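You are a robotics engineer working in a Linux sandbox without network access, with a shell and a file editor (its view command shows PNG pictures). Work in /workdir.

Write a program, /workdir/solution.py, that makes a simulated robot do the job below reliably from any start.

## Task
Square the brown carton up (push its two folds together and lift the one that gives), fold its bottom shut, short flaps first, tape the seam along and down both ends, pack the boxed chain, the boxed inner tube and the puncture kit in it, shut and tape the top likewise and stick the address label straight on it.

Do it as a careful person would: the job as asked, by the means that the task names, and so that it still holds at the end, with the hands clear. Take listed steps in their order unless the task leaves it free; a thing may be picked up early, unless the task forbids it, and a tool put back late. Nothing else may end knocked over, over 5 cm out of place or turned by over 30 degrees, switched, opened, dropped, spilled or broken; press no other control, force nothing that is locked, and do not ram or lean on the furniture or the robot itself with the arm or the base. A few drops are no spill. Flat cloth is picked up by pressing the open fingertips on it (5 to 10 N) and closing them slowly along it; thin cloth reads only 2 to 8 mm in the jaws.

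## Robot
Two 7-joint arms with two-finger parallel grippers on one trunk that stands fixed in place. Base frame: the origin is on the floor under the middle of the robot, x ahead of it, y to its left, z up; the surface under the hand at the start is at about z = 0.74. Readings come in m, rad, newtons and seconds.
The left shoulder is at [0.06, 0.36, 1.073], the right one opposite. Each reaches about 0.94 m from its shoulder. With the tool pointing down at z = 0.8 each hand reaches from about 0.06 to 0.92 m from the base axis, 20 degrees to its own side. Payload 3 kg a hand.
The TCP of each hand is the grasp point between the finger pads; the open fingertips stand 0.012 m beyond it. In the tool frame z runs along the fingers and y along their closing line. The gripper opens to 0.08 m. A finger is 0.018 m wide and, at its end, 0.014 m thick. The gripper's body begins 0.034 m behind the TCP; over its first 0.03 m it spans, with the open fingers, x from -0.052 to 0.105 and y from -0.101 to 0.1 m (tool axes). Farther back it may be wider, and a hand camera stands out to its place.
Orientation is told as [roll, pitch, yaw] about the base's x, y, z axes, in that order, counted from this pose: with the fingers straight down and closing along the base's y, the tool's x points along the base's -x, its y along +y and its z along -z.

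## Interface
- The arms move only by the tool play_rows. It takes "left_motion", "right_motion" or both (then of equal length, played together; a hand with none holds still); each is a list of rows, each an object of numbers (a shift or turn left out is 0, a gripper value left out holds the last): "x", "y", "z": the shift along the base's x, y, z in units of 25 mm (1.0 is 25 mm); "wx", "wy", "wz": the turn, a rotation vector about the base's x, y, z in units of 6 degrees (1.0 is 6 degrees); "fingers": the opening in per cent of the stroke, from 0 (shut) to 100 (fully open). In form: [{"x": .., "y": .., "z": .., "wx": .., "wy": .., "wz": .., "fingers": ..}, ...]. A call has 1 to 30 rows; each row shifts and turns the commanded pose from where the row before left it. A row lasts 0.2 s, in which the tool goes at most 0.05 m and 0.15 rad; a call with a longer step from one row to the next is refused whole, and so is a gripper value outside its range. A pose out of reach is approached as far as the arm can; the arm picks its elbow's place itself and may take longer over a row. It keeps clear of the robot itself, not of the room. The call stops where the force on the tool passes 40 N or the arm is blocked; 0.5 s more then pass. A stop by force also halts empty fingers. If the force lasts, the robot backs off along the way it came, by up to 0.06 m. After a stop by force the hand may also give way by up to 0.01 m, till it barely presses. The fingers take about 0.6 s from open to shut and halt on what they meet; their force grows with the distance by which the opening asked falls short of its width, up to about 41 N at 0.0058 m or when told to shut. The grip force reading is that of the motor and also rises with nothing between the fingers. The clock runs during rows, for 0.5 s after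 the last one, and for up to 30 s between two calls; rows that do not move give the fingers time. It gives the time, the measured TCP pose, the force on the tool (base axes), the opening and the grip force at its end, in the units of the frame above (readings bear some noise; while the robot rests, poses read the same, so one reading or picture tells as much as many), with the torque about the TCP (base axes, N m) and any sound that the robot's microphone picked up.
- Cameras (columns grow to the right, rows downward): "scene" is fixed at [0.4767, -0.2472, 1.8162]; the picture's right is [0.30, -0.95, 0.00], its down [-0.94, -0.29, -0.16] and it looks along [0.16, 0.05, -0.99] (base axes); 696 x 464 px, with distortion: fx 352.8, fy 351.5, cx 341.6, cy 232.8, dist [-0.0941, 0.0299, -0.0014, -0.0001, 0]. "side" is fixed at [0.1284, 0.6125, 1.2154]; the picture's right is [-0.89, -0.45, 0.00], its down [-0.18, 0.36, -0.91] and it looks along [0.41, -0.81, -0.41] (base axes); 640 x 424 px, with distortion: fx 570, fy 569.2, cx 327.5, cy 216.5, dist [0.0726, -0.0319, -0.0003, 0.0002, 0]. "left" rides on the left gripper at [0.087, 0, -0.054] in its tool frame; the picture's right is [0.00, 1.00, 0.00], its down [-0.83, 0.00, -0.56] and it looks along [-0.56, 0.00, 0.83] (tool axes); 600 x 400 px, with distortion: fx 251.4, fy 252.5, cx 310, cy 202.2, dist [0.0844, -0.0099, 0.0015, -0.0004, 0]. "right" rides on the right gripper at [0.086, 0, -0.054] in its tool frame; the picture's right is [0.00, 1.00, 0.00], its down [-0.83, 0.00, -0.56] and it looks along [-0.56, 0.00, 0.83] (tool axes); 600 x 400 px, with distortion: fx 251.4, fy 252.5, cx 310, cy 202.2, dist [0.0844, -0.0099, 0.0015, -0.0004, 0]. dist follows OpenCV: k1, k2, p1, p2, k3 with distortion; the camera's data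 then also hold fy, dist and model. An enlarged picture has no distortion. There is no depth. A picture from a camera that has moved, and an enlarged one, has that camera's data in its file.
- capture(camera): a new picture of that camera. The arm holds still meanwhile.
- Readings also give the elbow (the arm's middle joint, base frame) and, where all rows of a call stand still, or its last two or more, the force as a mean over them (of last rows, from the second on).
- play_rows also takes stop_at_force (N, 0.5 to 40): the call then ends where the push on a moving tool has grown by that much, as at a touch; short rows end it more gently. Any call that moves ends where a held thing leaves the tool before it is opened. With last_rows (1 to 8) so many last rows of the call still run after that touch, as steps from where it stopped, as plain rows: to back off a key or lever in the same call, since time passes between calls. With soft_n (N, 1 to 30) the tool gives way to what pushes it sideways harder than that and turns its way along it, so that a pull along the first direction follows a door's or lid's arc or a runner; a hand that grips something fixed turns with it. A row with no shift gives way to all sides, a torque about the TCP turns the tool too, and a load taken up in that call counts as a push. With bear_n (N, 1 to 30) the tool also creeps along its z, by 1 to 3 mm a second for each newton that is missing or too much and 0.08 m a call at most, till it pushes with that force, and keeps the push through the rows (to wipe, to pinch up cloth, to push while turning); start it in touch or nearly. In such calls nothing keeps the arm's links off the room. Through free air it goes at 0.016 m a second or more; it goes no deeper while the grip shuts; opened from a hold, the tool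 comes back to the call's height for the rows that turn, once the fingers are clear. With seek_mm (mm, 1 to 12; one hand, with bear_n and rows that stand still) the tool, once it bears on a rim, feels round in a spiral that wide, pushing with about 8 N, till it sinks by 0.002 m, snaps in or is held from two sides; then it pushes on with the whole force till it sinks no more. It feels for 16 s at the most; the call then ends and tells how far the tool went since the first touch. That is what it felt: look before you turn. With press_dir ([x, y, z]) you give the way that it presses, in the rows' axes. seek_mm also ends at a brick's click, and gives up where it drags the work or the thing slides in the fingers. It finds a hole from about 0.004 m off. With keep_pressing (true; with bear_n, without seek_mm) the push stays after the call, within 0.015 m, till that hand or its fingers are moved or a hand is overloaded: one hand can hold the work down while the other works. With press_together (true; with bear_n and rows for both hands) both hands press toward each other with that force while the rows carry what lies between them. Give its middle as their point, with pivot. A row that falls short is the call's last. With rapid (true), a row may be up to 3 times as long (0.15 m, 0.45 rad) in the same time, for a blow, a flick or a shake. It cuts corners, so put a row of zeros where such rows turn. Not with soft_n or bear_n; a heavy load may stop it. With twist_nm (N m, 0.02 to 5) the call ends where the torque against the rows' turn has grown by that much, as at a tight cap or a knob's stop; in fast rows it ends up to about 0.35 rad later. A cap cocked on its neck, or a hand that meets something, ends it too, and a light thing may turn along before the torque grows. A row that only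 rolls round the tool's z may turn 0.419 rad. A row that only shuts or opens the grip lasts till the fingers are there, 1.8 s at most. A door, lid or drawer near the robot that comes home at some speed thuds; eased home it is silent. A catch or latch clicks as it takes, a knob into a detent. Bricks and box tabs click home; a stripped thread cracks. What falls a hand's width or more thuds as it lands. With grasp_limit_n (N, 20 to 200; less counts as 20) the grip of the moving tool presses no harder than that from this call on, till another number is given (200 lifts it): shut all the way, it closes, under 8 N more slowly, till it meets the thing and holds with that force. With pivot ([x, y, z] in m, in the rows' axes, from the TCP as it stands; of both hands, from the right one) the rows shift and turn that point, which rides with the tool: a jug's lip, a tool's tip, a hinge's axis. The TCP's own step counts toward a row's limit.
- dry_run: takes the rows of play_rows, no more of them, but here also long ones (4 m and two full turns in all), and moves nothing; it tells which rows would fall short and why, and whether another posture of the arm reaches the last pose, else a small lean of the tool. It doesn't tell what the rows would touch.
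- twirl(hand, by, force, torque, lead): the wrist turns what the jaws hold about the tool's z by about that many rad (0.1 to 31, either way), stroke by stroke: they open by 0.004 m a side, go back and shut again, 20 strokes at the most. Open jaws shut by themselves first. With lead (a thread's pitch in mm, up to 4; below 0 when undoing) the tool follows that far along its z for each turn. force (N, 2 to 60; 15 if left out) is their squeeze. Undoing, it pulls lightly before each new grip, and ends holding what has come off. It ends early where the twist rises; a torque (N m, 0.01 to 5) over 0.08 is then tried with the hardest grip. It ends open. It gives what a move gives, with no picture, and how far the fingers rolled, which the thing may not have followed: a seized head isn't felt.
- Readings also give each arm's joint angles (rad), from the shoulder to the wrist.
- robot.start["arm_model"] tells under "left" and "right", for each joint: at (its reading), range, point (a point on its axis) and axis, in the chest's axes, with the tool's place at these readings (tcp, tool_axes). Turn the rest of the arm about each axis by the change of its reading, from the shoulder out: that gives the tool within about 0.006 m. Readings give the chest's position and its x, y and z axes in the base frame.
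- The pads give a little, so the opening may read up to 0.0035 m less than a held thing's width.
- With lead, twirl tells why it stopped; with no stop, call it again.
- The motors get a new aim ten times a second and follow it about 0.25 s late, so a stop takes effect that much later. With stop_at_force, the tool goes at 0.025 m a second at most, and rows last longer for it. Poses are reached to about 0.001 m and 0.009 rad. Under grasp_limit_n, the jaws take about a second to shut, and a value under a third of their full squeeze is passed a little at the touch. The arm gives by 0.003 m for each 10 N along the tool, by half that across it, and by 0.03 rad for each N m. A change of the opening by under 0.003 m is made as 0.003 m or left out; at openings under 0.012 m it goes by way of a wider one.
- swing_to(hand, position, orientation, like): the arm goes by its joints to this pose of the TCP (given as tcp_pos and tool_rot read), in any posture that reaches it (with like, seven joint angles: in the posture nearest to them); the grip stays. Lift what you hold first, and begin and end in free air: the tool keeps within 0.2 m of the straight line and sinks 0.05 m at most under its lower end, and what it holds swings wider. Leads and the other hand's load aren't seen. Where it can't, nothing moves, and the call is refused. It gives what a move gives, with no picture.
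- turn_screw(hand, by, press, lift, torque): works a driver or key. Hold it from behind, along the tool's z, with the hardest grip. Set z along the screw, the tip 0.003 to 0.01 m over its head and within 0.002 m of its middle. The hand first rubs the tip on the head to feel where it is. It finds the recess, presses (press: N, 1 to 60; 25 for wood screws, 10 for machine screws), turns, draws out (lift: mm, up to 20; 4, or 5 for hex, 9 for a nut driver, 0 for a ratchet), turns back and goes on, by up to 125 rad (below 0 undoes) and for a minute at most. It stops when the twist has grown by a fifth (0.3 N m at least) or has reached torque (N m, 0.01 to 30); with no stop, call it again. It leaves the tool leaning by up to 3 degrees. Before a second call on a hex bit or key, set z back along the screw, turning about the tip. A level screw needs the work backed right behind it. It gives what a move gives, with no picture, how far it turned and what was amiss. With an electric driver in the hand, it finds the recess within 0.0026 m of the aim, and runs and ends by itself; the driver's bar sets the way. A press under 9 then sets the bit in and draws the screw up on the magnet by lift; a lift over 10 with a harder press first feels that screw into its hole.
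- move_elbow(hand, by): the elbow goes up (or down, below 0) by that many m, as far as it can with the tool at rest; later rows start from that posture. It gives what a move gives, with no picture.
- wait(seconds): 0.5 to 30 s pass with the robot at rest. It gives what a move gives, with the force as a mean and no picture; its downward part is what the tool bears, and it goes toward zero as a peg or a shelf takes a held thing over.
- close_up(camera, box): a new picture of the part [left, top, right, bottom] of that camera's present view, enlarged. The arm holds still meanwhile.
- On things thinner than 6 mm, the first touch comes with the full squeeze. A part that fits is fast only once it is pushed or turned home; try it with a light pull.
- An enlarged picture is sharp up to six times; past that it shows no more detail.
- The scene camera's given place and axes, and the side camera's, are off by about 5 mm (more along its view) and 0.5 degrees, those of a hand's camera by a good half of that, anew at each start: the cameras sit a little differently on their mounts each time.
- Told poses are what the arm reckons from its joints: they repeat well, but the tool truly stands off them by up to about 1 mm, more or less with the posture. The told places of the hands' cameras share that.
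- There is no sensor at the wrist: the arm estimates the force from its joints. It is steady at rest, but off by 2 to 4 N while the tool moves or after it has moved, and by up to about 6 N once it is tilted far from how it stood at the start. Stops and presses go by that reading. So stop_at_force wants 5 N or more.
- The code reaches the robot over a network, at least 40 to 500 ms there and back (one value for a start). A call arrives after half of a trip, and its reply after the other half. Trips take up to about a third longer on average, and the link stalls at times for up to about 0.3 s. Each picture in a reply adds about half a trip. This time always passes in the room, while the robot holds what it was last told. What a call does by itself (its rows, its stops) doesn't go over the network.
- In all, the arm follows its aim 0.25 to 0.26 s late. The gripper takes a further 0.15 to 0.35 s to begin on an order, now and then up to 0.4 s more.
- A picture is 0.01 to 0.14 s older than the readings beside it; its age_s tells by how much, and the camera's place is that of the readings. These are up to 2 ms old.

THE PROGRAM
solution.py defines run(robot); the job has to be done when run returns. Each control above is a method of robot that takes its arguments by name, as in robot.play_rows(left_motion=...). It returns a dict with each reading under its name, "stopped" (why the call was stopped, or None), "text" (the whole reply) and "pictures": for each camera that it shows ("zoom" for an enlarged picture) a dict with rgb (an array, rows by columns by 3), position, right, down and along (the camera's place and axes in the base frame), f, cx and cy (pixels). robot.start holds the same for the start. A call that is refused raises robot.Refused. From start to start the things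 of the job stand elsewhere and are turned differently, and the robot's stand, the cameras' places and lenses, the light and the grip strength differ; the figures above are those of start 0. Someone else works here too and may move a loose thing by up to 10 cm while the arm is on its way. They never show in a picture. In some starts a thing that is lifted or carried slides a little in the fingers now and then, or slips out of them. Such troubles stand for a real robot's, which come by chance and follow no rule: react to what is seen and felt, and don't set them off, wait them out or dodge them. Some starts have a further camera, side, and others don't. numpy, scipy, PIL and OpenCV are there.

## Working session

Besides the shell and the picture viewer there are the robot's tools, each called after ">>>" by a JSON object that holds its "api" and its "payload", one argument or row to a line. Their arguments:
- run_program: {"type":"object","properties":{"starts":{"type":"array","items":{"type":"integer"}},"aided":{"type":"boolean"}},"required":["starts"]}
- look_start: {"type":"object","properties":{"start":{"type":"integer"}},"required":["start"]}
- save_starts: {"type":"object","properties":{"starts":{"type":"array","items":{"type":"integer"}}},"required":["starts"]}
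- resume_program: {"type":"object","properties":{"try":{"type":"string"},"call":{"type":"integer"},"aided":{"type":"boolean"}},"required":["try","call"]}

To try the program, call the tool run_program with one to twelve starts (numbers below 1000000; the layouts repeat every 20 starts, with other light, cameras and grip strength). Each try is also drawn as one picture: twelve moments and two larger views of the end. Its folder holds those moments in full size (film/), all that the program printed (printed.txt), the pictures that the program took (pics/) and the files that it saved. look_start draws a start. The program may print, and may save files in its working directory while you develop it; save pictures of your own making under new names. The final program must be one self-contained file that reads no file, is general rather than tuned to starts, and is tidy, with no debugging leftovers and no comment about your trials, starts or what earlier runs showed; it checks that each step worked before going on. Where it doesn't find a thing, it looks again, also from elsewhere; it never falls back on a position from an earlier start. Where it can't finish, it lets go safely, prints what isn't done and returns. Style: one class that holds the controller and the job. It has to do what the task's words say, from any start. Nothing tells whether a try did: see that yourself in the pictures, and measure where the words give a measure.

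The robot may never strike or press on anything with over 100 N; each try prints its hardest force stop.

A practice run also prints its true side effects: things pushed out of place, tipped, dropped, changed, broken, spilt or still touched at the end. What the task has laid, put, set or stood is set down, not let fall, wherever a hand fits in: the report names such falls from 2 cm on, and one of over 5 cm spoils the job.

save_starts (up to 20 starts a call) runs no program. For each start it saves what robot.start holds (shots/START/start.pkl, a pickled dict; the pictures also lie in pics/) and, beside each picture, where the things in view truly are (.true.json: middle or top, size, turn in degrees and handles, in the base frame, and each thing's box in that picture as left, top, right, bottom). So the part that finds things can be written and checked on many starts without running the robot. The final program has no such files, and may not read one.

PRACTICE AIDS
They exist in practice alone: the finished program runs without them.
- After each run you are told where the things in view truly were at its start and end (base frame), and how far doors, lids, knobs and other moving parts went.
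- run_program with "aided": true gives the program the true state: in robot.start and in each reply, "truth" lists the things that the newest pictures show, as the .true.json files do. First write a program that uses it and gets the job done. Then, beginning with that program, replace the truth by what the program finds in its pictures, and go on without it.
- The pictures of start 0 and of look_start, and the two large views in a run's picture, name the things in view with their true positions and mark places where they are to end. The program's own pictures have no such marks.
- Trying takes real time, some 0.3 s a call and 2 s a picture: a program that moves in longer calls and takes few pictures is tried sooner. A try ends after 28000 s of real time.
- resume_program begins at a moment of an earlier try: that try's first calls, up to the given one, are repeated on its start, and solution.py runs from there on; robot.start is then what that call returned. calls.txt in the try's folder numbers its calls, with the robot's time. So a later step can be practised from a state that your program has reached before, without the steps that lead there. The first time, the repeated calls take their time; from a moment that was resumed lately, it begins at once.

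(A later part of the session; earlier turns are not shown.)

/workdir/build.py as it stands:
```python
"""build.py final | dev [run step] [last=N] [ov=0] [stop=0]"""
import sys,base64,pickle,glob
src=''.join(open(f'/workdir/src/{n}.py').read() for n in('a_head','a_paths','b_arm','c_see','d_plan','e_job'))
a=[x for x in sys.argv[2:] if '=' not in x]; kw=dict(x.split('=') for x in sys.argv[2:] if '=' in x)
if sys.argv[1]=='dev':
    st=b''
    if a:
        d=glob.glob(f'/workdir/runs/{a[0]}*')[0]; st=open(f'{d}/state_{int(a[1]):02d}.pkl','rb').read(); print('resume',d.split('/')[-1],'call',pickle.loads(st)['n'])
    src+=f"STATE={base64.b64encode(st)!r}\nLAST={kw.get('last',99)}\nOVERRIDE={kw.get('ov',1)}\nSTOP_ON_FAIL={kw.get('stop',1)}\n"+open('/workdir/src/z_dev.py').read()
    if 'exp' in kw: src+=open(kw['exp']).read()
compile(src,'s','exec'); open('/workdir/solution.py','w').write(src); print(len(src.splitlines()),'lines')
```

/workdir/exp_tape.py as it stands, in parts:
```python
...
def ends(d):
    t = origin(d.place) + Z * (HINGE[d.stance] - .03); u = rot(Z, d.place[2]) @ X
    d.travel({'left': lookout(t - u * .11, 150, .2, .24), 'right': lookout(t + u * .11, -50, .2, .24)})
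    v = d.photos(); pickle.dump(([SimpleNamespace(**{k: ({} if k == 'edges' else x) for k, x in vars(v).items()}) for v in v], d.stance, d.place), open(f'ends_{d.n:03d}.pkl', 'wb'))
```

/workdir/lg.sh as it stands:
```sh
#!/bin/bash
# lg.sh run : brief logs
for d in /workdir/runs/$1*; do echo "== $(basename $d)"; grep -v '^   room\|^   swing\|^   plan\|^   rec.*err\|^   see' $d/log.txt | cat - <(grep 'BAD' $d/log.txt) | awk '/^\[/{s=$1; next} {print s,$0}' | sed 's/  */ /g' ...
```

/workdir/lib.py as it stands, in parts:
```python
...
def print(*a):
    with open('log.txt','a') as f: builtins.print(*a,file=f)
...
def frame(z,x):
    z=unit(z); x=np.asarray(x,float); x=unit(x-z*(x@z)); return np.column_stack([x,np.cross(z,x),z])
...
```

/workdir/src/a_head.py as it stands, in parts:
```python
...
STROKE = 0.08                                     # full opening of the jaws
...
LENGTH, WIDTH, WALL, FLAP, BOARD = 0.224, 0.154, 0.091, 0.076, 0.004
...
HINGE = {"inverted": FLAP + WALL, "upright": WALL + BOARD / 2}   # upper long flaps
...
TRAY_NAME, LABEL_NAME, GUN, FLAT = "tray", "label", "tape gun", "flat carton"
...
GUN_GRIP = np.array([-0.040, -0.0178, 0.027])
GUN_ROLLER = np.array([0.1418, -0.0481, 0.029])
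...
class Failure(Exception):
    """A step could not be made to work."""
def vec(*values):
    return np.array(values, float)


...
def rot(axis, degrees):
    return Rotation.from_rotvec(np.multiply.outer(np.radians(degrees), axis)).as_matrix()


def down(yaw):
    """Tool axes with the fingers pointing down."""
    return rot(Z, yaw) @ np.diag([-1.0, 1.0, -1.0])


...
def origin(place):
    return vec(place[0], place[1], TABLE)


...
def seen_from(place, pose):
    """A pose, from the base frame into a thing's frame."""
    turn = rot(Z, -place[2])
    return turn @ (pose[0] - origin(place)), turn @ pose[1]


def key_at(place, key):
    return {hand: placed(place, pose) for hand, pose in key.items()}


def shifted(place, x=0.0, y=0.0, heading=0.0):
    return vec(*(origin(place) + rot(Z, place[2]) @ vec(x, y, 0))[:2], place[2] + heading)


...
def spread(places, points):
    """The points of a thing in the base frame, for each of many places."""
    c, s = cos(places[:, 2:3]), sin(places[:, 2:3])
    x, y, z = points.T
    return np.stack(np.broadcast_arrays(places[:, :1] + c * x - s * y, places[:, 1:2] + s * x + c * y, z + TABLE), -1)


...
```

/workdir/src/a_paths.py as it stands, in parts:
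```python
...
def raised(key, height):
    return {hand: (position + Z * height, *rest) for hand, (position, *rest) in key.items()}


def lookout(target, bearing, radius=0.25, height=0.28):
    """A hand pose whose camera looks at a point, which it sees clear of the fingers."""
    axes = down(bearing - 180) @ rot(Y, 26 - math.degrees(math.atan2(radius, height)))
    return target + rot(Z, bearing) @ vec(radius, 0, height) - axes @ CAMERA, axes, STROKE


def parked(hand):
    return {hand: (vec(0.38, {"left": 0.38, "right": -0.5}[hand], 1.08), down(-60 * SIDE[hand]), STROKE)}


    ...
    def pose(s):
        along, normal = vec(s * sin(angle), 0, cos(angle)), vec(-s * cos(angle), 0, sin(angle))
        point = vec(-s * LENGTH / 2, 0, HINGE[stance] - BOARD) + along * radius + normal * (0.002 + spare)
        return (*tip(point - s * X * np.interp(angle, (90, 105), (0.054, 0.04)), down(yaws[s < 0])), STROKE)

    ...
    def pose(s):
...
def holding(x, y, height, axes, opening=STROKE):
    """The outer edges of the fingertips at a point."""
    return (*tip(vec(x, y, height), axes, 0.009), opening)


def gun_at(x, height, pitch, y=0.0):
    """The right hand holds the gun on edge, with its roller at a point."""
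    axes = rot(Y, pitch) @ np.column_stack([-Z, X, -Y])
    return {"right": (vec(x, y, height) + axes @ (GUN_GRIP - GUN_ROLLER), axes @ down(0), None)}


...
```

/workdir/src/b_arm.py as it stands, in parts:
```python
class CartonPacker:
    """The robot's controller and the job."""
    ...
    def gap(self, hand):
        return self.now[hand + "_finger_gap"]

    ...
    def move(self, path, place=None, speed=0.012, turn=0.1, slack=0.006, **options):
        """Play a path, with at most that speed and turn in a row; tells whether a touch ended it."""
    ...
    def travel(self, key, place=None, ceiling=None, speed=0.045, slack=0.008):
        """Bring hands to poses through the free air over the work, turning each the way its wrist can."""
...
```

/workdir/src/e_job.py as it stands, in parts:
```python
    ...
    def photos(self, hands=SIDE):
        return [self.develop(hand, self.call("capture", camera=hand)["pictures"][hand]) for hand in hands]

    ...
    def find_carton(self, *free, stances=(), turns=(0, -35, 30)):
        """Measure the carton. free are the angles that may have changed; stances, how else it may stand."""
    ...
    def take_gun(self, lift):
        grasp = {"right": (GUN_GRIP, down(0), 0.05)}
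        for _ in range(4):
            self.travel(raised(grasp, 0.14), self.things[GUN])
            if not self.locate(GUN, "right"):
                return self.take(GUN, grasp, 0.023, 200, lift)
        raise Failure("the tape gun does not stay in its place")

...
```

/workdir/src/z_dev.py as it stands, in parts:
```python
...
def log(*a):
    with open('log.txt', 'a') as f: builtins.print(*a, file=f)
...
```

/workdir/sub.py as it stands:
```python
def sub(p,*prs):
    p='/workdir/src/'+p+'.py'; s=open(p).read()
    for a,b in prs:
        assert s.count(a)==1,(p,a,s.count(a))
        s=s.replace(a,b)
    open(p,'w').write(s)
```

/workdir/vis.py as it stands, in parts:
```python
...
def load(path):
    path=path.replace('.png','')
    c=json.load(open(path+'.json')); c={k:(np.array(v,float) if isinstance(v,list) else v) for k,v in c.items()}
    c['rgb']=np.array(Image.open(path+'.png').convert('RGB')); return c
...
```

```bash
cd /workdir && python3 - <<'EOF'
from sub import sub
sub('a_head',("GUN_GRIP = np.array([-0.040,","GUN_GRIP = np.array([-0.031,"),
 ("from scipy.spatial.transform import Rotation\n","from scipy.spatial.transform import Rotation\nfrom scipy.stats import siegelslopes\n"),
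 ("GUN_HUB = np.array([0.0362, 0.0103, 0.054])\n","GUN_HUB = np.array([0.0362, 0.0103, 0.054])\nGUN_SAG = 16                                      # degrees that it can turn in the jaws before it meets the hand\n"))
sub('a_paths',('''def gun_at(x, height, pitch, y=0.0):
    """The right hand holds the gun on edge, with its roller at a point."""
    axes = rot(Y, pitch) @ np.column_stack([-Z, X, -Y])
    return {"right": (vec(x, y, height) + axes @ (GUN_GRIP - GUN_ROLLER), axes @ down(0), None)}


def taping(stance, lift=0.0):''','''def taping(stance, hold=down(0), lift=0.0):'''),
('''    On the upright carton the tails stop half way down, where those of the bottom begin.
    """
    def path(*stations):
        return [gun_at(x, HINGE[stance] + BOARD / 2 + lift + z, pitch) for x, z, pitch in stations]
''','''    hold is the tool's axes in the gun's frame. A station is the roller's place and the gun's pitch.
    On the upright carton the tails stop half way down, where those of the bottom begin.
    """
    def key(x, z, pitch):
        roller, axes = vec(x, 0, HINGE[stance] + BOARD / 2 + lift + z), rot(Y, pitch) @ np.column_stack([-Z, X, -Y])
        return {"right": (roller + axes @ (GUN_GRIP - GUN_ROLLER), axes @ hold, None)}

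    def path(*stations):
        return [key(*station) for station in stations]
'''))
sub('e_job',('''    def roller_lag(self):
        """How far the gun's roller stays behind where it was sent, along the carton's axes."""
        there, sent = (p + axes @ down(0).T @ (GUN_ROLLER - GUN_GRIP) for p, axes in (self.pose("right"), self.aim["right"]))
''','''    def measure_hold(self):
        """See how the gun has turned in the jaws, from where the edges of its handle meet in the picture."""
        self.check_load("right", 0.022)
        view, = self.photos(["right"])
        rows, edges, misfit = np.arange(20, 240, 4), [], 0.0
        light = np.log(cv2.GaussianBlur(view.rgb, (0, 0), 1.5)[rows] + 12.0)
        reddening = np.gradient(light[..., 0] - light[..., 1], axis=1)[:, 40:-40]
        for columns in (reddening.argmax(1) + 40, reddening.argmin(1) + 40):
            slope, offset = siegelslopes(columns, rows)
            edges.append(vec(-1, slope, offset))
            misfit = max(misfit, np.median(abs(slope * rows + offset - columns)))
        way = self.pose("right")[1].T @ view.axes @ np.linalg.solve(view.lens, np.cross(*edges))
        sag = math.degrees(math.atan(-way[2] / way[0]))
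        hold = down(0) @ rot(Y, -(sag if misfit < 1.2 and -8 < sag < GUN_SAG else GUN_SAG))
        self.load["right"] = GUN, (GUN_GRIP, hold)
        self.quality = sag, misfit
        return hold

    def check_load(self, hand, width):
        if abs(self.gap(hand) - width) > 0.006:
            raise Failure(f"the {self.load[hand][0]} has slipped")

    def roller_lag(self, hold):
        """How far the gun's roller stays behind where it was sent, along the carton's axes."""
        there, sent = (p + axes @ hold.T @ (GUN_ROLLER - GUN_GRIP) for p, axes in (self.pose("right"), self.aim["right"]))
'''),
('''        def hold(height, opening):
            return {"left": holding(-0.06''','''        def bridge(height, opening):
            return {"left": holding(-0.06'''),
('''        self.travel(key_at(self.place, hold(0.08, STROKE)) | parked("right"))
        self.move([hold(0.03, STROKE), hold(-0.005, 0.062)], self.place, 0.008)
        self.take_gun(0.04)
        self.travel(paths.far_end[0], self.place, top + 0.02, 0.035)
        self.move(paths.far_end[1:2], self.place, 0.02)
''','''        self.travel(key_at(self.place, bridge(0.08, STROKE)) | parked("right"))
        self.move([bridge(0.03, STROKE), bridge(-0.005, 0.062)], self.place, 0.008)
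        self.take_gun(0.04)
        self.travel(paths.far_end[0], self.place, top + 0.02, 0.025)
        hold = self.measure_hold()
        paths = taping(self.stance, hold)
        self.move(paths.far_end[:2], self.place, 0.02)
'''),
("lag = self.roller_lag()[0]","lag = self.roller_lag(hold)[0]"),
("taping(self.stance, np.clip(self.roller_lag()[2] - 0.003","taping(self.stance, hold, np.clip(self.roller_lag(hold)[2] - 0.003"),
("self.move([raised(hold(0, None), 0.03)]","self.move([bridge(0.03, None)]"),
('position, axes, _ = hold(0.06, None)["left"]','position, axes, _ = bridge(0.06, None)["left"]'),
("parted, cuts = self.cuts > cuts, self.cuts","cuts = self.cuts"),
("place, cuts = self.place, self.cuts","place = self.place"),
('''        if not self.tape_is_whole(self.find_carton(turns=(25, 10, 40))):
''','''        if not self.tape_is_whole(self.find_carton() + self.look_at_ends()):
'''),
('''    def tape_is_whole(self, views):''','''    def look_at_ends(self):
        middle, along = origin(self.place) + Z * (HINGE[self.stance] - 0.02), rot(Z, self.place[2]) @ X * LENGTH / 2
        self.travel({"left": lookout(middle - along, 145, 0.18, 0.22), "right": lookout(middle + along, -50, 0.18, 0.22)}, slack=0.1)
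        return self.photos()

    def tape_is_whole(self, views):'''))
sub('z_dev',('''    def roller_lag(self):
        l = CartonPacker.roller_lag(self);''','''    def measure_hold(self):
        h = CartonPacker.measure_hold(self); log('   sag', np.round(self.quality, 1), 'true', self.truth.get('red tape gun', {}).get('tilt'), 'grip', self.now['right_gripper_force']); return h
    def roller_lag(self, hold):
        l = CartonPacker.roller_lag(self, hold);'''),
("ok = CartonPacker.tape_is_whole(self, views);","pickle.dump(([SimpleNamespace(**{k: ({} if k == 'edges' else x) for k, x in vars(v).items()}) for v in views], self.stance, self.place), open(f'ends_{self.n:03d}.pkl', 'wb')); ok = CartonPacker.tape_is_whole(self, views);"),
("if t:\n                p, ax = self.pose(h); rel = np.r_[(vec(*t[0]['centre']) - p) @ ax * 1000, self.gap(h) * 1000]","if t and sys._getframe(1).f_code.co_name != 'grip':\n                p, ax = self.pose(h); rel = np.r_[(vec(*t[0]['centre']) - p) @ ax * 1000, self.gap(h) * 1000]"))
EOF
python3 - <<'EOF'
exec(open('/workdir/src/a_head.py').read())
# sign check: head sags => gun +x points down; tool fixed at down(0). gun axes in world = rot(Y,+10) ; hold = gun.T @ tool
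G=rot(Y,10); print((G@X).round(2)); hold=G.T@down(0); print(np.allclose(hold,down(0)@rot(Y,-10)))
way=down(0).T@(G@X); print(np.degrees(np.arctan(-way[2]/way[0])))
EOF
python3 build.py dev 051_start10 5
```

```text
[ 0.98  0.   -0.17]
True
9.999999999999998
resume 051_start10 call 101
1633 lines
```

>>> {"api": "resume_program", "payload": {
  "try": "051_start10",
  "call": 101,
  "aided": true
}}

```text
start 10: the program ran to its end; ended at 544 s after 113 calls; force stops 0; side effects: parcel tube is still touched; picture: runs/053_start10/film.png
truly, at the start (base frame, m): brown carton middle [0.633, -0.061, 0.742], turned -70.0 degrees; boxed chain middle [0.592, 0.245, 0.757], turned 1.0 degrees; brown carton inside top [0.596, -0.074, 0.819], turned -70.0 degrees; boxed inner tube middle [0.591, 0.325, 0.766], turned 1.0 degrees; puncture kit middle [0.594, 0.165, 0.756], turned 1.0 degrees; address label middle [0.797, -0.349, 0.815], turned -97.0 degrees; order tray middle [0.592, 0.245, 0.747], turned -89.0 degrees; brown carton back bottom flap middle [0.605, -0.23, 0.751], turned to 0.3 degrees (shut 90.0, open 0.0); brown carton right bottom flap middle [0.621, -0.262, 0.744], turned to -0.0 degrees (shut 90.0, open 0.0); brown carton back wall middle [0.684, -0.202, 0.751], turned to 178.0 degrees (shut 90.0, open 0.0); brown carton front bottom flap middle [0.554, -0.089, 0.742], turned to 0.0 degrees (shut 90.0, open 0.0); brown carton right wall middle [0.696, -0.235, 0.744], turned to 2.0 degrees (shut 90.0, open 0.0); brown carton left bottom flap middle [0.546, -0.055, 0.749], turned to 0.0 degrees (shut 90.0, open 0.0); red tape gun middle [0.602, -0.485, 0.769], turned -102.0 degrees; brown carton left wall middle [0.621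, -0.028, 0.749], turned to 2.0 degrees (shut 90.0, open 0.0); brown carton back top flap middle [0.763, -0.173, 0.751], turned to 0.0 degrees (shut 90.0, open 0.0)
truly, at the end (base frame, m): brown carton middle [0.638, -0.059, 0.788], turned -16.0 degrees; boxed chain middle [0.592, 0.245, 0.757], turned 1.0 degrees; brown carton inside top [0.617, -0.132, 0.748], turned -16.0 degrees; boxed inner tube middle [0.591, 0.326, 0.766], turned 2.0 degrees; puncture kit middle [0.551, -0.115, 0.759], turned -105.0 degrees; address label middle [0.797, -0.349, 0.815], turned -97.0 degrees; order tray middle [0.592, 0.245, 0.747], turned -89.0 degrees; folded orange t-shirt middle [0.86, 0.307, 0.771], turned -89.0 degrees; brown carton front top flap middle [0.649, -0.023, 0.841], turned to -78.3 degrees (shut 90.0, open 0.0); folded orange t-shirt middle [0.868, 0.312, 0.75], turned -91.0 degrees; brown carton front bottom flap middle [0.628, -0.095, 0.742], turned to 89.9 degrees (shut 90.0, open 0.0); brown carton left wall middle [0.512, -0.102, 0.788], turned to 87.4 degrees (shut 90.0, open 0.0); brown carton left bottom flap middle [0.549, -0.111, 0.746], turned to 89.7 degrees (shut 90.0, open 0.0); brown carton left top flap middle [0.512, -0.102, 0.867], turned to -0.3 degrees (shut 90.0, open 0.0); red tape gun middle [0.603, -0.483, 0.769], turned -102.0 degrees; brown carton back top flap middle [0.591, -0.244, 0.84], turned to -78.7 degrees (shut 90.0, open 0.0)
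truly, parts that move: brown carton back bottom flap turns from 90 (shut) to 0 (open) degrees: 0.3 at the start, -1.8 to 90.3 on the way, 89.9 at the end; brown carton right bottom flap turns from 90 (shut) to 0 (open) degrees: -0 at the start, -0 to 150.5 on the way, 89.7 at the end; brown carton back wall turns from 90 (shut) to 0 (open) degrees: 178 at the start, 45 to 178 on the way, 92.5 at the end; brown carton front bottom flap turns from 90 (shut) to 0 (open) degrees: 0 at the start, 0 to 90.3 on the way, 89.9 at the end; brown carton right wall turns from 90 (shut) to 0 (open) degrees: 2 at the start, 2 to 135 on the way, 87.5 at the end; brown carton left bottom flap turns from 90 (shut) to 0 (open) degrees: 0 at the start, 0 to 148.4 on the way, 89.7 at the end; brown carton left wall turns from 90 (shut) to 0 (open) degrees: 2 at the start, 2 to 135 on the way, 87.4 at the end; brown carton back top flap turns from 90 (shut) to 0 (open) degrees: 0 at the start, -131.4 to 0.8 on the way, -78.7 at the end
```

```bash
cd /workdir && ./lg.sh 053; tail -8 runs/053_start10/trace.txt | cut -c1-200; cat > ve.py <<'EOF'
"""ve.py out ends.pkl ... : crops of the two ends"""
import pickle,sys,numpy as np,cv2
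from types import SimpleNamespace
exec(open('/workdir/src/a_head.py').read())
tiles=[]
for f in sys.argv[2:]:
    d=pickle.load(open(f,'rb'))
    for v,s in zip(d[0][-2:],(-1,1)):
        c=origin(shifted(d[2],s*.11))+Z*(HINGE[d[1]]-.02)
        p=(c-v.eye)@(v.axes@v.lens.T); u,w=(p[:2]/p[2]).astype(int)
        im=cv2.getRectSubPix(v.rgb,(190,150),(float(u),float(w)))
        im=cv2.resize(im,None,fx=2,fy=2,interpolation=cv2.INTER_CUBIC); cv2.putText(im,f[-22:],(3,14),0,.45,(255,255,0),1); tiles.append(im)
n=4 if len(tiles)>2 else 2
while len(tiles)%n: tiles.append(tiles[0]*0)
cv2.imwrite(sys.argv[1],np.vstack([np.hstack(tiles[i:i+n]) for i in range(0,len(tiles),n)])[...,::-1])
EOF
python3 ve.py v/a.png runs/053_start10/ends*.pkl; ls runs/053_start10/film
```

```text
== 053_start10
[5] sag [0.5 0.6] true 90 grip 21.3
[5] lag [ 4.5 -1.8 1.2] [0.0, -1.8, -6.3]
[5] lag [ 1.7 -1.2 2.7] [-2.0, -2.7, -2.1]
[5] text call 124 tape: heard: snap 
[5] tape True seam 0.63 [0.26 0.23 0.27 0.26 0.27 0.26]
[10] stop call 213 gently: stopped in row 3 (left hand): the force on the tool changed by as much as was asked; the commanded pose now lies on the row's line
[10] FAIL Failure('a hand met something in its way') ['f:1620', 'pack:1409', 'take:1254', 'gently:561']
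[10] END call 214 t543 real 643
[10] see[152] on end r0.018 (0.614,-0.042,-6.6) [90 90 90 90 -1] q0.30 dguess [ 1 4 -1] | err [0.8 5.3 0.1] true [nan nan nan nan -3.] BAD 3s
207 t0 capture watch find_carton bT-79 bW92 fT-78 lB90 lT-0 lW87 rB90 rT-0 rW88 [('rton', [0.638, -0.059, 0.788], -16.0, 90)]
208 t0 capture watch find_carton bT-79 bW92 fT-78 lB90 lT-0 lW87 rB90 rT-0 rW88 [('rton', [0.638, -0.059, 0.788], -16.0, 90)]
209 t537 play_rows travel pack l p[0.592 0.246 0.95 ] F[0.6, 0.0, -1.0] g0.07 q[-0.05  0.29  0.26  1.99 -0.01  1.14  0.23] r p[ 0.382 -0.501  1.081] F[-0.7, 0.4, 0.5] g0.0801 q[-0.57 -0.64  0.14  2.64
210 t538 play_rows travel pack l p[0.592 0.246 0.919] F[0.8, -0.2, -1.6] g0.07 q[-0.05  0.33  0.26  2.01 -0.03  1.07  0.24] r p[ 0.381 -0.5    1.081] F[0.4, -0.1, -0.5] g0.0801 q[-0.56 -0.64  0.14  2.
211 t0 capture locate pack bT-79 fB90 fT-78 lB90 lT-0 lW87 [('rton', [0.638, -0.059, 0.788], -16.0, 90)]
212 t541 play_rows take pack l p[0.593 0.246 0.803] F[0.4, -0.5, -0.5] g0.07 q[-0.05  0.56  0.25  2.02 -0.1   0.85  0.28] bT-79 fB90 fT-78 lB90 lT-0 lW87 [('rton', [0.638, -0.059, 0.788], -16.0, 90)]
213 t543 play_rows gently take l p[0.593 0.246 0.773] F[0.7, -0.4, 0.1] g0.07 q[-0.03  0.62  0.23  2.   -0.12  0.8   0.29] bT-79 fB90 fT-78 lB90 lT-0 lW87 [('rton', [0.638, -0.059, 0.788], -16.0, 90)]
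214 t0 capture perform run bT-79 fB90 fT-78 lB90 lT-0 lW87 [('rton', [0.638, -0.059, 0.788], -16.0, 90)]
00_0s.png
01_52s.png
02_74s.png
03_110s.png
04_137s.png
05_168s.png
06_217s.png
07_256s.png
08_302s.png
09_378s.png
10_469s.png
11_544s.png
```

View /workdir/v/a.png

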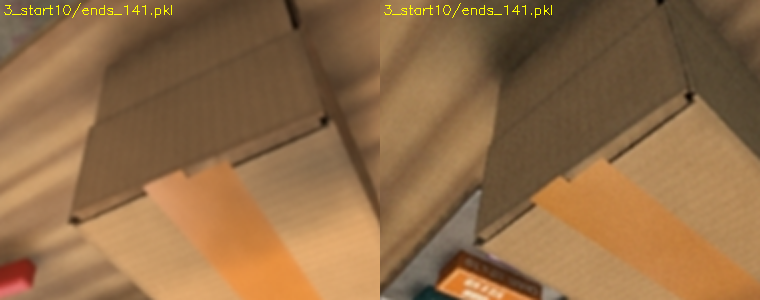

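View /workdir/runs/053_start10/film.png

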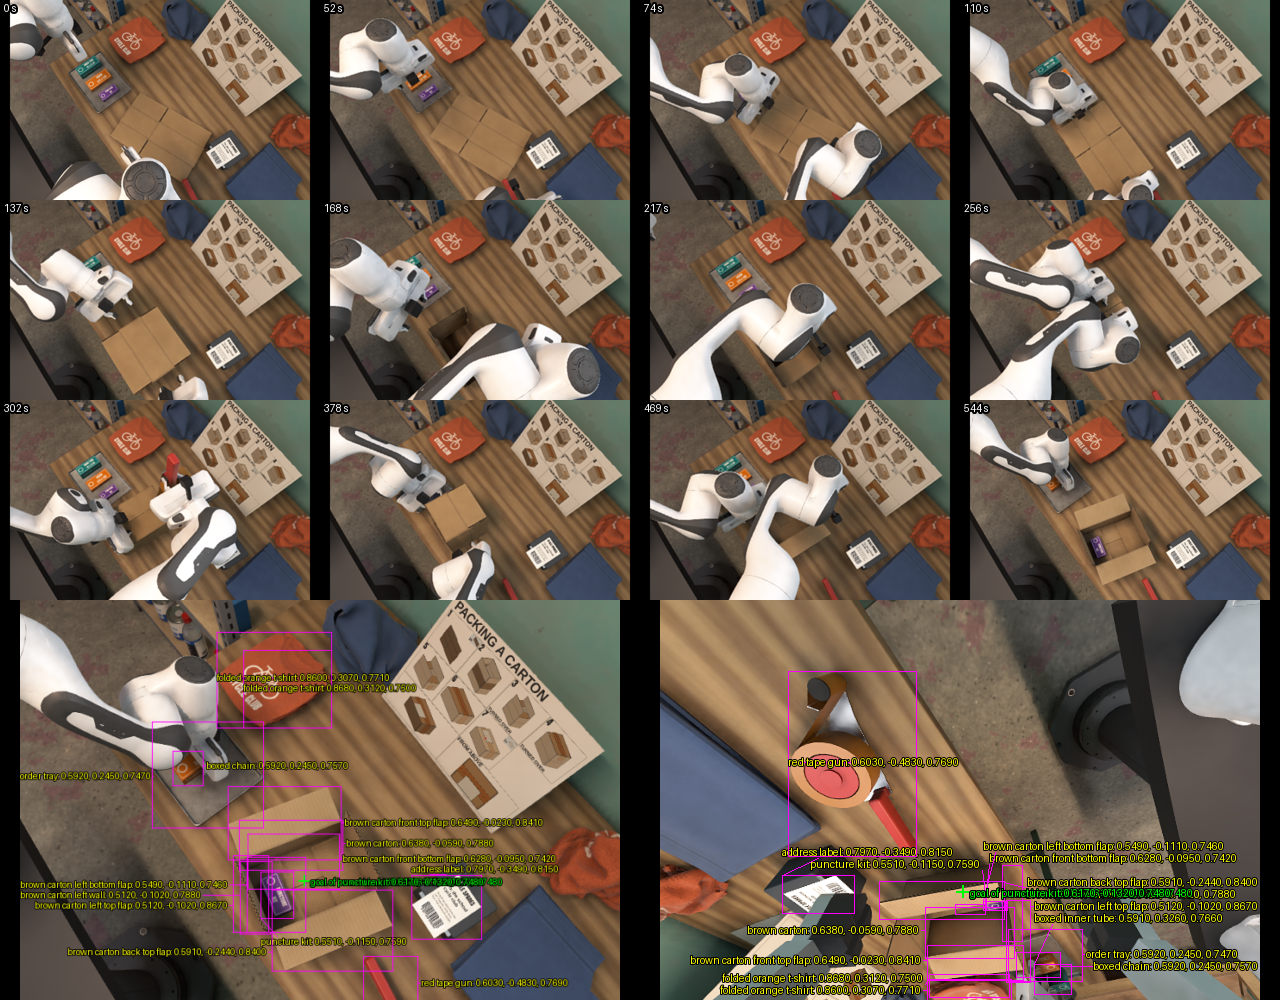

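```bash
cd /workdir && cat > vw.py <<'EOF'
"""vw.py out ends.pkl... : rectified end walls from every view that faces them"""
import pickle,sys,numpy as np,cv2
from types import SimpleNamespace
exec(open('/workdir/src/a_head.py').read())
rows=[]
for f in sys.argv[2:]:
    d=pickle.load(open(f,'rb')); top=HINGE[d[1]]+.002; tiles=[]
    for v in d[0]:
        e=seen_from(d[2],(v.eye,EYE))[0]; s=np.sign(e[0])
        y,z=np.meshgrid(np.arange(-.09,.09,.0006),np.arange(top+.02,top-.1,-.0006))
        P=spread(d[2][None],np.c_[np.full(y.size,s*.114),y.ravel(),z.ravel()])[0].reshape(*y.shape,3)
        p=(P-v.eye)@(v.axes@v.lens.T); im=cv2.remap(v.rgb,(p[...,:2]/p[...,2:]).astype(np.float32),None,cv2.INTER_CUBIC)
        im=np.clip(im*(130/np.median(im[80:,:,0])),0,255).astype(np.uint8)
        for k in range(0,100,20): cv2.line(im,(0,int((.02+k/1000)/.0006)),(12,int((.02+k/1000)/.0006)),(255,255,0))
        cv2.putText(im,f"{f[-22:-4]} {'far' if s>0 else 'near'} {abs(e[0])-.114:.2f}",(3,14),0,.45,(255,255,0),1); tiles.append(im)
    while len(tiles)<4: tiles.append(tiles[0]*0)
    rows.append(np.hstack(tiles))
cv2.imwrite(sys.argv[1],np.vstack(rows)[...,::-1])
EOF
python3 vw.py v/a.png runs/053_start10/ends*.pkl runs/051_start0/view_126.pkl runs/051_start7/view_142.pkl $(ls runs/050_start14/ends*.pkl); sed -n '/^11[0-9] \|^12[0-9] /p' runs/053_start10/trace.txt | cut -c1-130
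```

```text
110 t284 play_rows take take_gun r p[ 0.594 -0.51   0.767] F[-1.2, 0.6, -0.9] g0.0221 q[ 0.08  0.61 -0.32  2.15  0.43  0.44  1.21]
111 t285 play_rows step take r p[ 0.593 -0.509  0.806] F[0.2, 0.5, -4.7] g0.0221 q[ 0.12  0.51 -0.37  2.18  0.38  0.51  1.25] bB90
112 t292 play_rows travel tape r p[ 0.79  -0.065  1.123] F[-3.4, -2.1, -4.2] g0.0221 q[ 0.17  0.66 -0.02  1.4   1.7   1.33  1.07] 
113 t293 play_rows travel tape r p[ 0.79  -0.064  1.123] F[-3.8, -1.5, -6.3] g0.0221 q[ 0.17  0.66 -0.02  1.39  1.7   1.34  1.07] 
114 t0 capture measure_hold measure_hold bB90 bT0 bW93 fB90 fT1 lB90 lW87 rB91 rW87 [('rton', [0.622, 0.03, 0.861], 175.0, 90), ('
115 t295 play_rows tape f r p[ 0.784 -0.064  1.027] F[-2.6, -2.6, -5.4] g0.0221 q[0.15 0.78 0.   1.42 1.71 1.35 0.93] bB90 bT1 bW9
116 t297 play_rows tape f r p[ 0.766 -0.062  1.027] F[0.0, -1.8, -6.3] g0.0221 q[0.15 0.72 0.01 1.51 1.72 1.34 0.88] bB90 bT1 bW93
117 t302 play_rows tape f r p[ 0.747 -0.059  1.092] F[-2.0, -2.7, -2.1] g0.0221 q[0.15 0.57 0.03 1.61 1.71 1.32 0.95] bB90 bT0 bW9
118 t305 play_rows tape f r p[ 0.644 -0.048  1.092] F[-0.7, -2.0, 0.7] g0.0221 q[0.19 0.3  0.04 2.01 1.78 1.31 0.81] bB90 bT1 bW93
119 t307 play_rows tape f l p[ 0.554 -0.039  0.954] F[-0.3, -2.0, -1.3] g0.0619 q[ 0.55  0.29  0.13  2.13 -0.85  0.4   1.3 ] bB90 
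120 t312 play_rows tape f l p[0.619 0.016 0.944] F[-0.5, -1.3, -0.3] g0.0801 q[ 0.27  0.43  0.19  1.92  0.88  0.78 -1.89] bB90 bW9
121 t313 play_rows tape f l p[0.618 0.015 0.923] F[-2.3, -2.8, 5.9] g0.0801 q[ 0.26  0.46  0.2   1.92  0.91  0.75 -1.93] bB90 bW93
122 t319 play_rows tape f r p[ 0.376 -0.02   1.037] F[-4.5, -3.1, 1.4] g0.0221 q[ 0.32 -0.21  0.19  2.8   2.13  1.28 -0.54] bB90 b
123 t323 play_rows tape f r p[ 0.362 -0.018  0.975] F[-6.1, -1.2, -5.0] g0.0221 q[ 0.31 -0.02  0.19  2.8   2.16  1.36 -0.71] bB90 
124 t326 play_rows tape f r p[ 0.413 -0.023  1.016] F[-3.4, -1.5, -5.9] g0.0221 q[ 0.28 -0.06  0.16  2.7   2.06  1.31 -0.18] bB90 
125 t328 play_rows tape f r p[ 0.399 -0.022  1.121] F[-2.3, -2.1, -5.8] g0.0221 q[ 0.32 -0.38  0.16  2.72  2.03  1.19  0.29] bB90 
126 t331 play_rows tape f l p[0.633 0.154 1.054] F[-1.1, -2.3, -1.8] g0.0801 q[ 0.08  0.2   0.09  1.94  0.78  1.1  -1.9 ] bB90 bW9
127 t335 play_rows travel put_down r p[ 0.593 -0.45   1.032] F[-0.1, -0.2, -3.0] g0.0221 q[-0.22  0.02  0.06  2.16 -0.    0.96  1.
128 t338 play_rows travel put_down r p[ 0.593 -0.449  0.797] F[-0.1, 0.6, -3.8] g0.0221 q[-0.2   0.47  0.03  2.24 -0.05  0.43  1.6
129 t339 play_rows put_down tape r p[ 0.593 -0.448  0.778] F[1.1, 1.5, -4.2] g0.0221 q[-0.19  0.52  0.02  2.23 -0.05  0.39  1.65] 
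```

View /workdir/v/a.png

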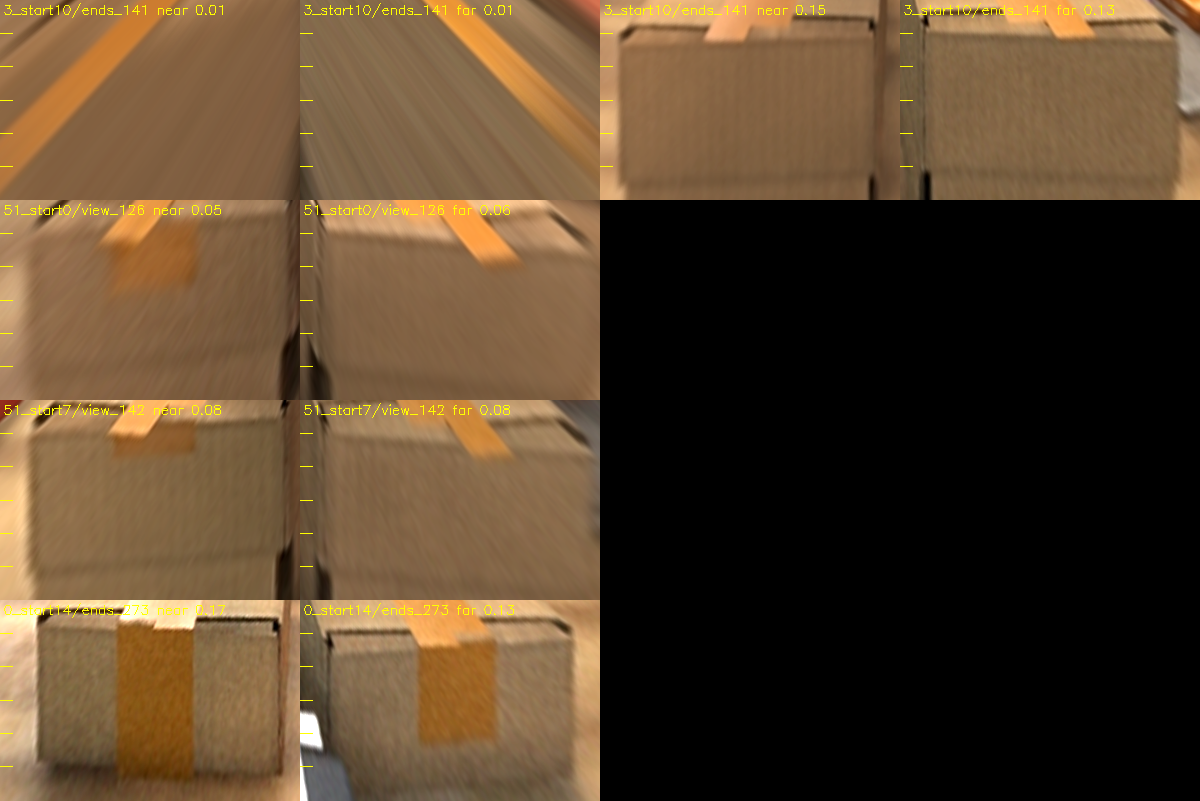

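```bash
cd /workdir && cut -c1-170 runs/050_start14/log.txt | head -70; sed -n '/^def experiment/,$p' runs/050_start14/solution.py
```

```text
   rec[208] tape gun (0.542,-0.513,-98.9) q0.53 err [-1.5  1.1 -0.9]
214  hand roller [140.3  -1.9 -50.5] p0 true [139.5  -2.1 -49.3] p1 g 0.022 F [ 0.4 -3.6 -2.5] Ty 0.5 [0.593, -0.08] 
215  hand roller [130.   -0.8 -50.1] p0 true [126.9  -0.6 -48.8] p1 g 0.022 F [-1.6 -3.8 -2.9] Ty 0.48 [0.593, -0.08] 
   text call 216: heard: rip
216  hand roller [126.3  -2.2 -50. ] p-1 true [124.4  -1.9 -49.3] p-1 g 0.022 F [ 2.8 -2.7 -3.4] Ty -0.15 [0.593, -0.08] heard: rip
   text call 217: heard: snap, rip
217  hand roller [125.9  -2.5 -41.5] p-1 true [124.7  -1.9 -40.4] p-1 g 0.022 F [ 1.7 -2.9 -3.6] Ty -0.37 [0.593, -0.08] heard: snap, rip
   text call 218: heard: rip
218  hand roller [126.  -2. -32.] p-1 true [124.4  -1.9 -31.3] p-1 g 0.022 F [ 1.6 -2.6 -4.3] Ty -0.24 [0.593, -0.08] heard: rip
219  hand roller [125.7  -1.4 -22.9] p-1 true [124.6  -0.9 -21.4] p-1 g 0.022 F [ 2.1 -2.8 -6.9] Ty -0.27 [0.593, -0.08] 
   text call 220: heard: rip
220  hand roller [126.   -1.9 -12.6] p-1 true [125.9  -1.9 -11.8] p-1 g 0.022 F [ 2.7 -1.9 -3.1] Ty -0.25 [0.593, -0.08] heard: rip
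221  hand roller [125.5  -2.   -3.2] p-1 true [124.4  -1.9  -2.3] p-1 g 0.022 F [ 3.1 -1.9 -1.5] Ty -0.24 [0.593, -0.08] 
   text call 222: heard: rip
222  hand roller [121.   -1.9   3. ] p-0 true [118.5  -2.    4.7] p1 g 0.022 F [ 0.2 -2.2 -0.6] Ty 0.13 [0.593, -0.08] heard: rip
223  hand roller [119.5  -1.5   4.9] p-1 true [119.4  -1.1   5.7] p-1 g 0.022 F [ 1.6 -1.1 -3.4] Ty -0.1 [0.593, -0.08] 
224  hand roller [117.1  -1.7   7.6] p-1 true [115.4  -1.3   8.7] p-1 g 0.022 F [ 3.9 -2.4  0.1] Ty -0.26 [0.593, -0.08] 
225  hand roller [96.3 -1.4 10.8] p0 true [95.4 -1.  11.7] p1 g 0.022 F [ 0.3 -1.7  7.5] Ty 0.51 [0.593, -0.08] 
   text call 226: heard: rip
226  hand roller [80.2 -0.3 10.9] p0 true [79.3 -0.7 11.7] p1 g 0.022 F [ 0.2 -4.1  8.3] Ty 0.65 [0.593, -0.08] heard: rip
   text call 227: heard: rip
227  hand roller [63.8 -0.8 10.8] p0 true [63.4 -1.4 11.7] p1 g 0.022 F [ 0.5 -3.1  8.2] Ty 0.55 [0.593, -0.08] heard: rip
   text call 228: heard: rip
228  hand roller [47.6 -0.6 10.7] p0 true [44.9 -1.1 12.2] p1 g 0.022 F [ 0.2 -1.4  8.6] Ty 0.58 [0.593, -0.08] heard: rip
   text call 229: heard: rip
229  hand roller [32.2 -0.1 10.7] p0 true [29.8 -0.7 12.2] p1 g 0.022 F [-0.7 -2.   9.3] Ty 0.64 [0.593, -0.08] heard: rip
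   text call 230: heard: rip
230  hand roller [15.7 -1.1 10.7] p0 true [13.9 -1.4 12.2] p1 g 0.022 F [-1.  -2.9 10.8] Ty 0.66 [0.593, -0.08] heard: rip
231  hand roller [ 0.1 -0.5 10.6] p0 true [-2.2 -1.1 12.2] p1 g 0.022 F [-0.3 -2.5  9.3] Ty 0.8 [0.593, -0.08] 
   text call 235: heard: rip
235  hand roller [-12.   -0.2  11.1] p-9 true [-14.5  -0.7  11.8] p-8 g 0.022 F [ 2.1 -4.8 21.5] Ty 0.19 [0.593, -0.08] heard: rip
   text call 236: heard: rip
236  hand roller [-25.5  -0.4  11.6] p-18 true [-26.1  -1.2  11.3] p-18 g 0.022 F [ 1.3 -2.5 20.8] Ty -0.44 [0.593, -0.08] heard: rip
   text call 237: heard: rip
237  hand roller [-45.4  -0.5  11.8] p-26 true [-45.8  -1.   11.4] p-26 g 0.022 F [-0.9 -2.4  9.1] Ty -0.26 [0.593, -0.08] heard: rip
238  hand roller [-60.   -0.7   7.7] p-38 true [-55.4  -0.8  11. ] p-39 g 0.0227 F [-3.6 -3.6 16.2] Ty -0.82 [0.593, -0.08] 
   text call 239: heard: rip
239  hand roller [-81.2  -1.8   6.3] p-48 true [-76.6  -1.8  11.1] p-50 g 0.0227 F [-3.1 -4.2  4.9] Ty -0.21 [0.593, -0.08] heard: rip
   text call 240: heard: rip
240  hand roller [-106.5   -2.1    9.3] p-59 true [-105.    -1.9   11.2] p-59 g 0.0223 F [-1.8 -3.2  0.9] Ty 0.01 [0.593, -0.08] heard: rip
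241  hand roller [-112.7   -2.6   11.3] p-58 true [-112.3   -2.1   11.3] p-58 g 0.022 F [-2.7 -2.2 -0.1] Ty 0.29 [0.593, -0.08] 
242  hand roller [-121.3   -1.3    5.5] p-57 true [-121.1   -1.3    5.1] p-57 g 0.022 F [-3.4 -2.3 -0.9] Ty 0.59 [0.593, -0.08] 
243  hand roller [-126.1   -1.9    2.8] p-57 true [-127.3   -1.6    1.2] p-56 g 0.022 F [-2.4 -2.  -3.1] Ty 0.65 [0.593, -0.08] 
244  hand roller [-127.9   -1.3   -2.2] p-57 true [-129.3   -1.7   -3.8] p-56 g 0.022 F [-2.9 -2.2 -1. ] Ty 0.73 [0.593, -0.08] 
245  hand roller [-129.    -2.3   -5.4] p-58 true [-129.7   -1.7   -6.5] p-57 g 0.022 F [-2.  -3.6 -2.7] Ty 0.75 [0.593, -0.08] 
246  hand roller [-126.8   -2.   -14. ] p-57 true [-128.3   -1.6  -15.8] p-56 g 0.022 F [-5.8 -2.4 -4.1] Ty 0.81 [0.593, -0.08] 
   text call 247: heard: rip
247  hand roller [-125.6   -1.9  -17.4] p-57 true [-127.9   -1.5  -20. ] p-55 g 0.022 F [-7.4 -2.4 -2.1] Ty 1.31 [0.594, -0.08] heard: rip
248  hand roller [-125.4   -2.   -26.6] p-57 true [-126.4   -1.5  -28.7] p-56 g 0.022 F [-7.7 -3.  -3. ] Ty 1.17 [0.594, -0.08] 
249  hand roller [-125.7   -1.9  -34.6] p-57 true [-126.4   -1.5  -36.7] p-56 g 0.022 F [-8.9 -2.9 -3.7] Ty 1.22 [0.594, -0.08] 
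   text call 250: heard: rip
250  hand roller [-125.3   -1.9  -42.6] p-57 true [-126.4   -1.5  -44.7] p-56 g 0.022 F [-7.  -3.1 -3.5] Ty 1.19 [0.594, -0.08] heard: rip
   text call 251: heard: snap, rip
251  hand roller [-125.    -2.   -50.7] p-57 true [-126.4   -1.5  -52.7] p-56 g 0.022 F [-6.5 -2.6 -3. ] Ty 1.15 [0.594, -0.08] heard: snap, rip
   text call 252: heard: rip
252  hand roller [-125.1   -2.4  -59.4] p-57 true [-127.6   -1.5  -62.5] p-55 g 0.022 F [-6.9 -4.2 -0.8] Ty 1.19 [0.594, -0.08] heard: rip
253  hand roller [-125.1   -2.2  -60.1] p-52 true [-127.8   -2.1  -62.8] p-51 g 0.022 F [-6.2 -1.7 -3.8] Ty 1.3 [0.594, -0.08] 
254  hand roller [-124.7   -2.3  -58.6] p-49 true [-126.8   -1.7  -60.5] p-47 g 0.022 F [-5.8 -3.  -4.4] Ty 1.07 [0.594, -0.08] 
255  hand roller [-124.4   -1.4  -56. ] p-45 true [-127.1   -1.3  -58.2] p-43 g 0.022 F [-6.2 -4.8 -4.9] Ty 0.94 [0.594, -0.08] 
   text call 256: heard: snap
256  hand roller [-126.    -1.4  -56.9] p-40 true [-127.5   -1.8  -57.8] p-39 g 0.022 F [-5.  -2.6 -4.9] Ty 1.06 [0.594, -0.08] heard: snap
257  hand roller [-127.9   -1.5  -56.4] p-35 true [-131.3   -1.4  -58.1] p-33 g 0.022 F [-6.3 -2.8 -3.9] Ty 1.09 [0.594, -0.08] 
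258  hand roller [-132.5   -0.2  -56.5] p-29 true [-134.3   -1.   -56.6] p-28 g 0.022 F [-12.4  -2.8   0.7] Ty 1.13 [0.595, -0.08] 
259  hand roller [-135.2    0.3  -54.8] p-24 true [-136.8   -0.6  -55.3] p-23 g 0.022 F [-15.   -5.4   4.1] Ty 1.32 [0.596, -0.08] 
260  hand roller [-142.6   -1.9  -56.2] p-25 true [-145.5   -2.   -56.1] p-24 g 0.022 F [-1.7 -0.9 -4. ] Ty 0.53 [0.596, -0.08] 
261  hand roller [-157.4   -1.7  -56.2] p-25 true [-158.6   -1.6  -56.1] p-24 g 0.022 F [-1.4 -3.3 -2.8] Ty 0.54 [0.596, -0.08] 
262  hand roller [-171.4   -1.5  -56.2] p-25 true [-175.8   -1.2  -57.3] p-23 g 0.022 F [-0.8 -3.6 -2.2] Ty 0.54 [0.596, -0.08] 
   stop call 267: stopped in row 5 (right hand): the force on the tool changed by as much as was asked; the commanded pose now lies on the row's lin
END call 273 t724 real 311
def experiment(d):
    self = d; d.truthlog = 1
    def hold(height, opening): return {"left": holding(-0.06, 0, top + height, rot(Y, -30) @ down(0), opening)}
    def steady(y, height): return {"left": holding(0, y, top + height, flank(1, 40))}
    top = HINGE[self.stance] + BOARD / 2; paths = taping(top)
    self.travel(key_at(self.place, hold(0.08, STROKE)) | parked("right"))
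    self.move([hold(0.03, STROKE), hold(-0.005, 0.062)], self.place, 0.008)
    self.take_gun(0.04)
    self.travel(paths.far_end[0], self.place, top + 0.02, 0.035)
    self.move(paths.far_end[1:], self.place, 0.02); gunlog(d, d.now)
    fine(d, paths.rise, .005); fine(d, paths.first_half, .009)
    self.move([raised(hold(0, None), 0.03)], self.place, 0.01)
    position, axes, _ = hold(0.06, None)["left"]
    self.move([{"left": (position + vec(-0.03, 0.17, 0), axes, None)}, steady(0.17, 0.05), steady(0.06, 0.02)], self.place, 0.035, 0.14)
    self.move([steady(0.06, -0.003)], self.place, 0.006)
    fine(d, paths.second_half, .012, .08, 5); fine(d, paths.descent, .005); fine(d, paths.cut, .006, .06, 3)
    self.move(paths.away, self.place, 0.03)
    self.move([steady(0.06, 0.03), steady(0.2, 0.13)], self.place, 0.025)
    self.put_down("right", self.gun_home); self.angles[:4] = 90
    ends(d)
```

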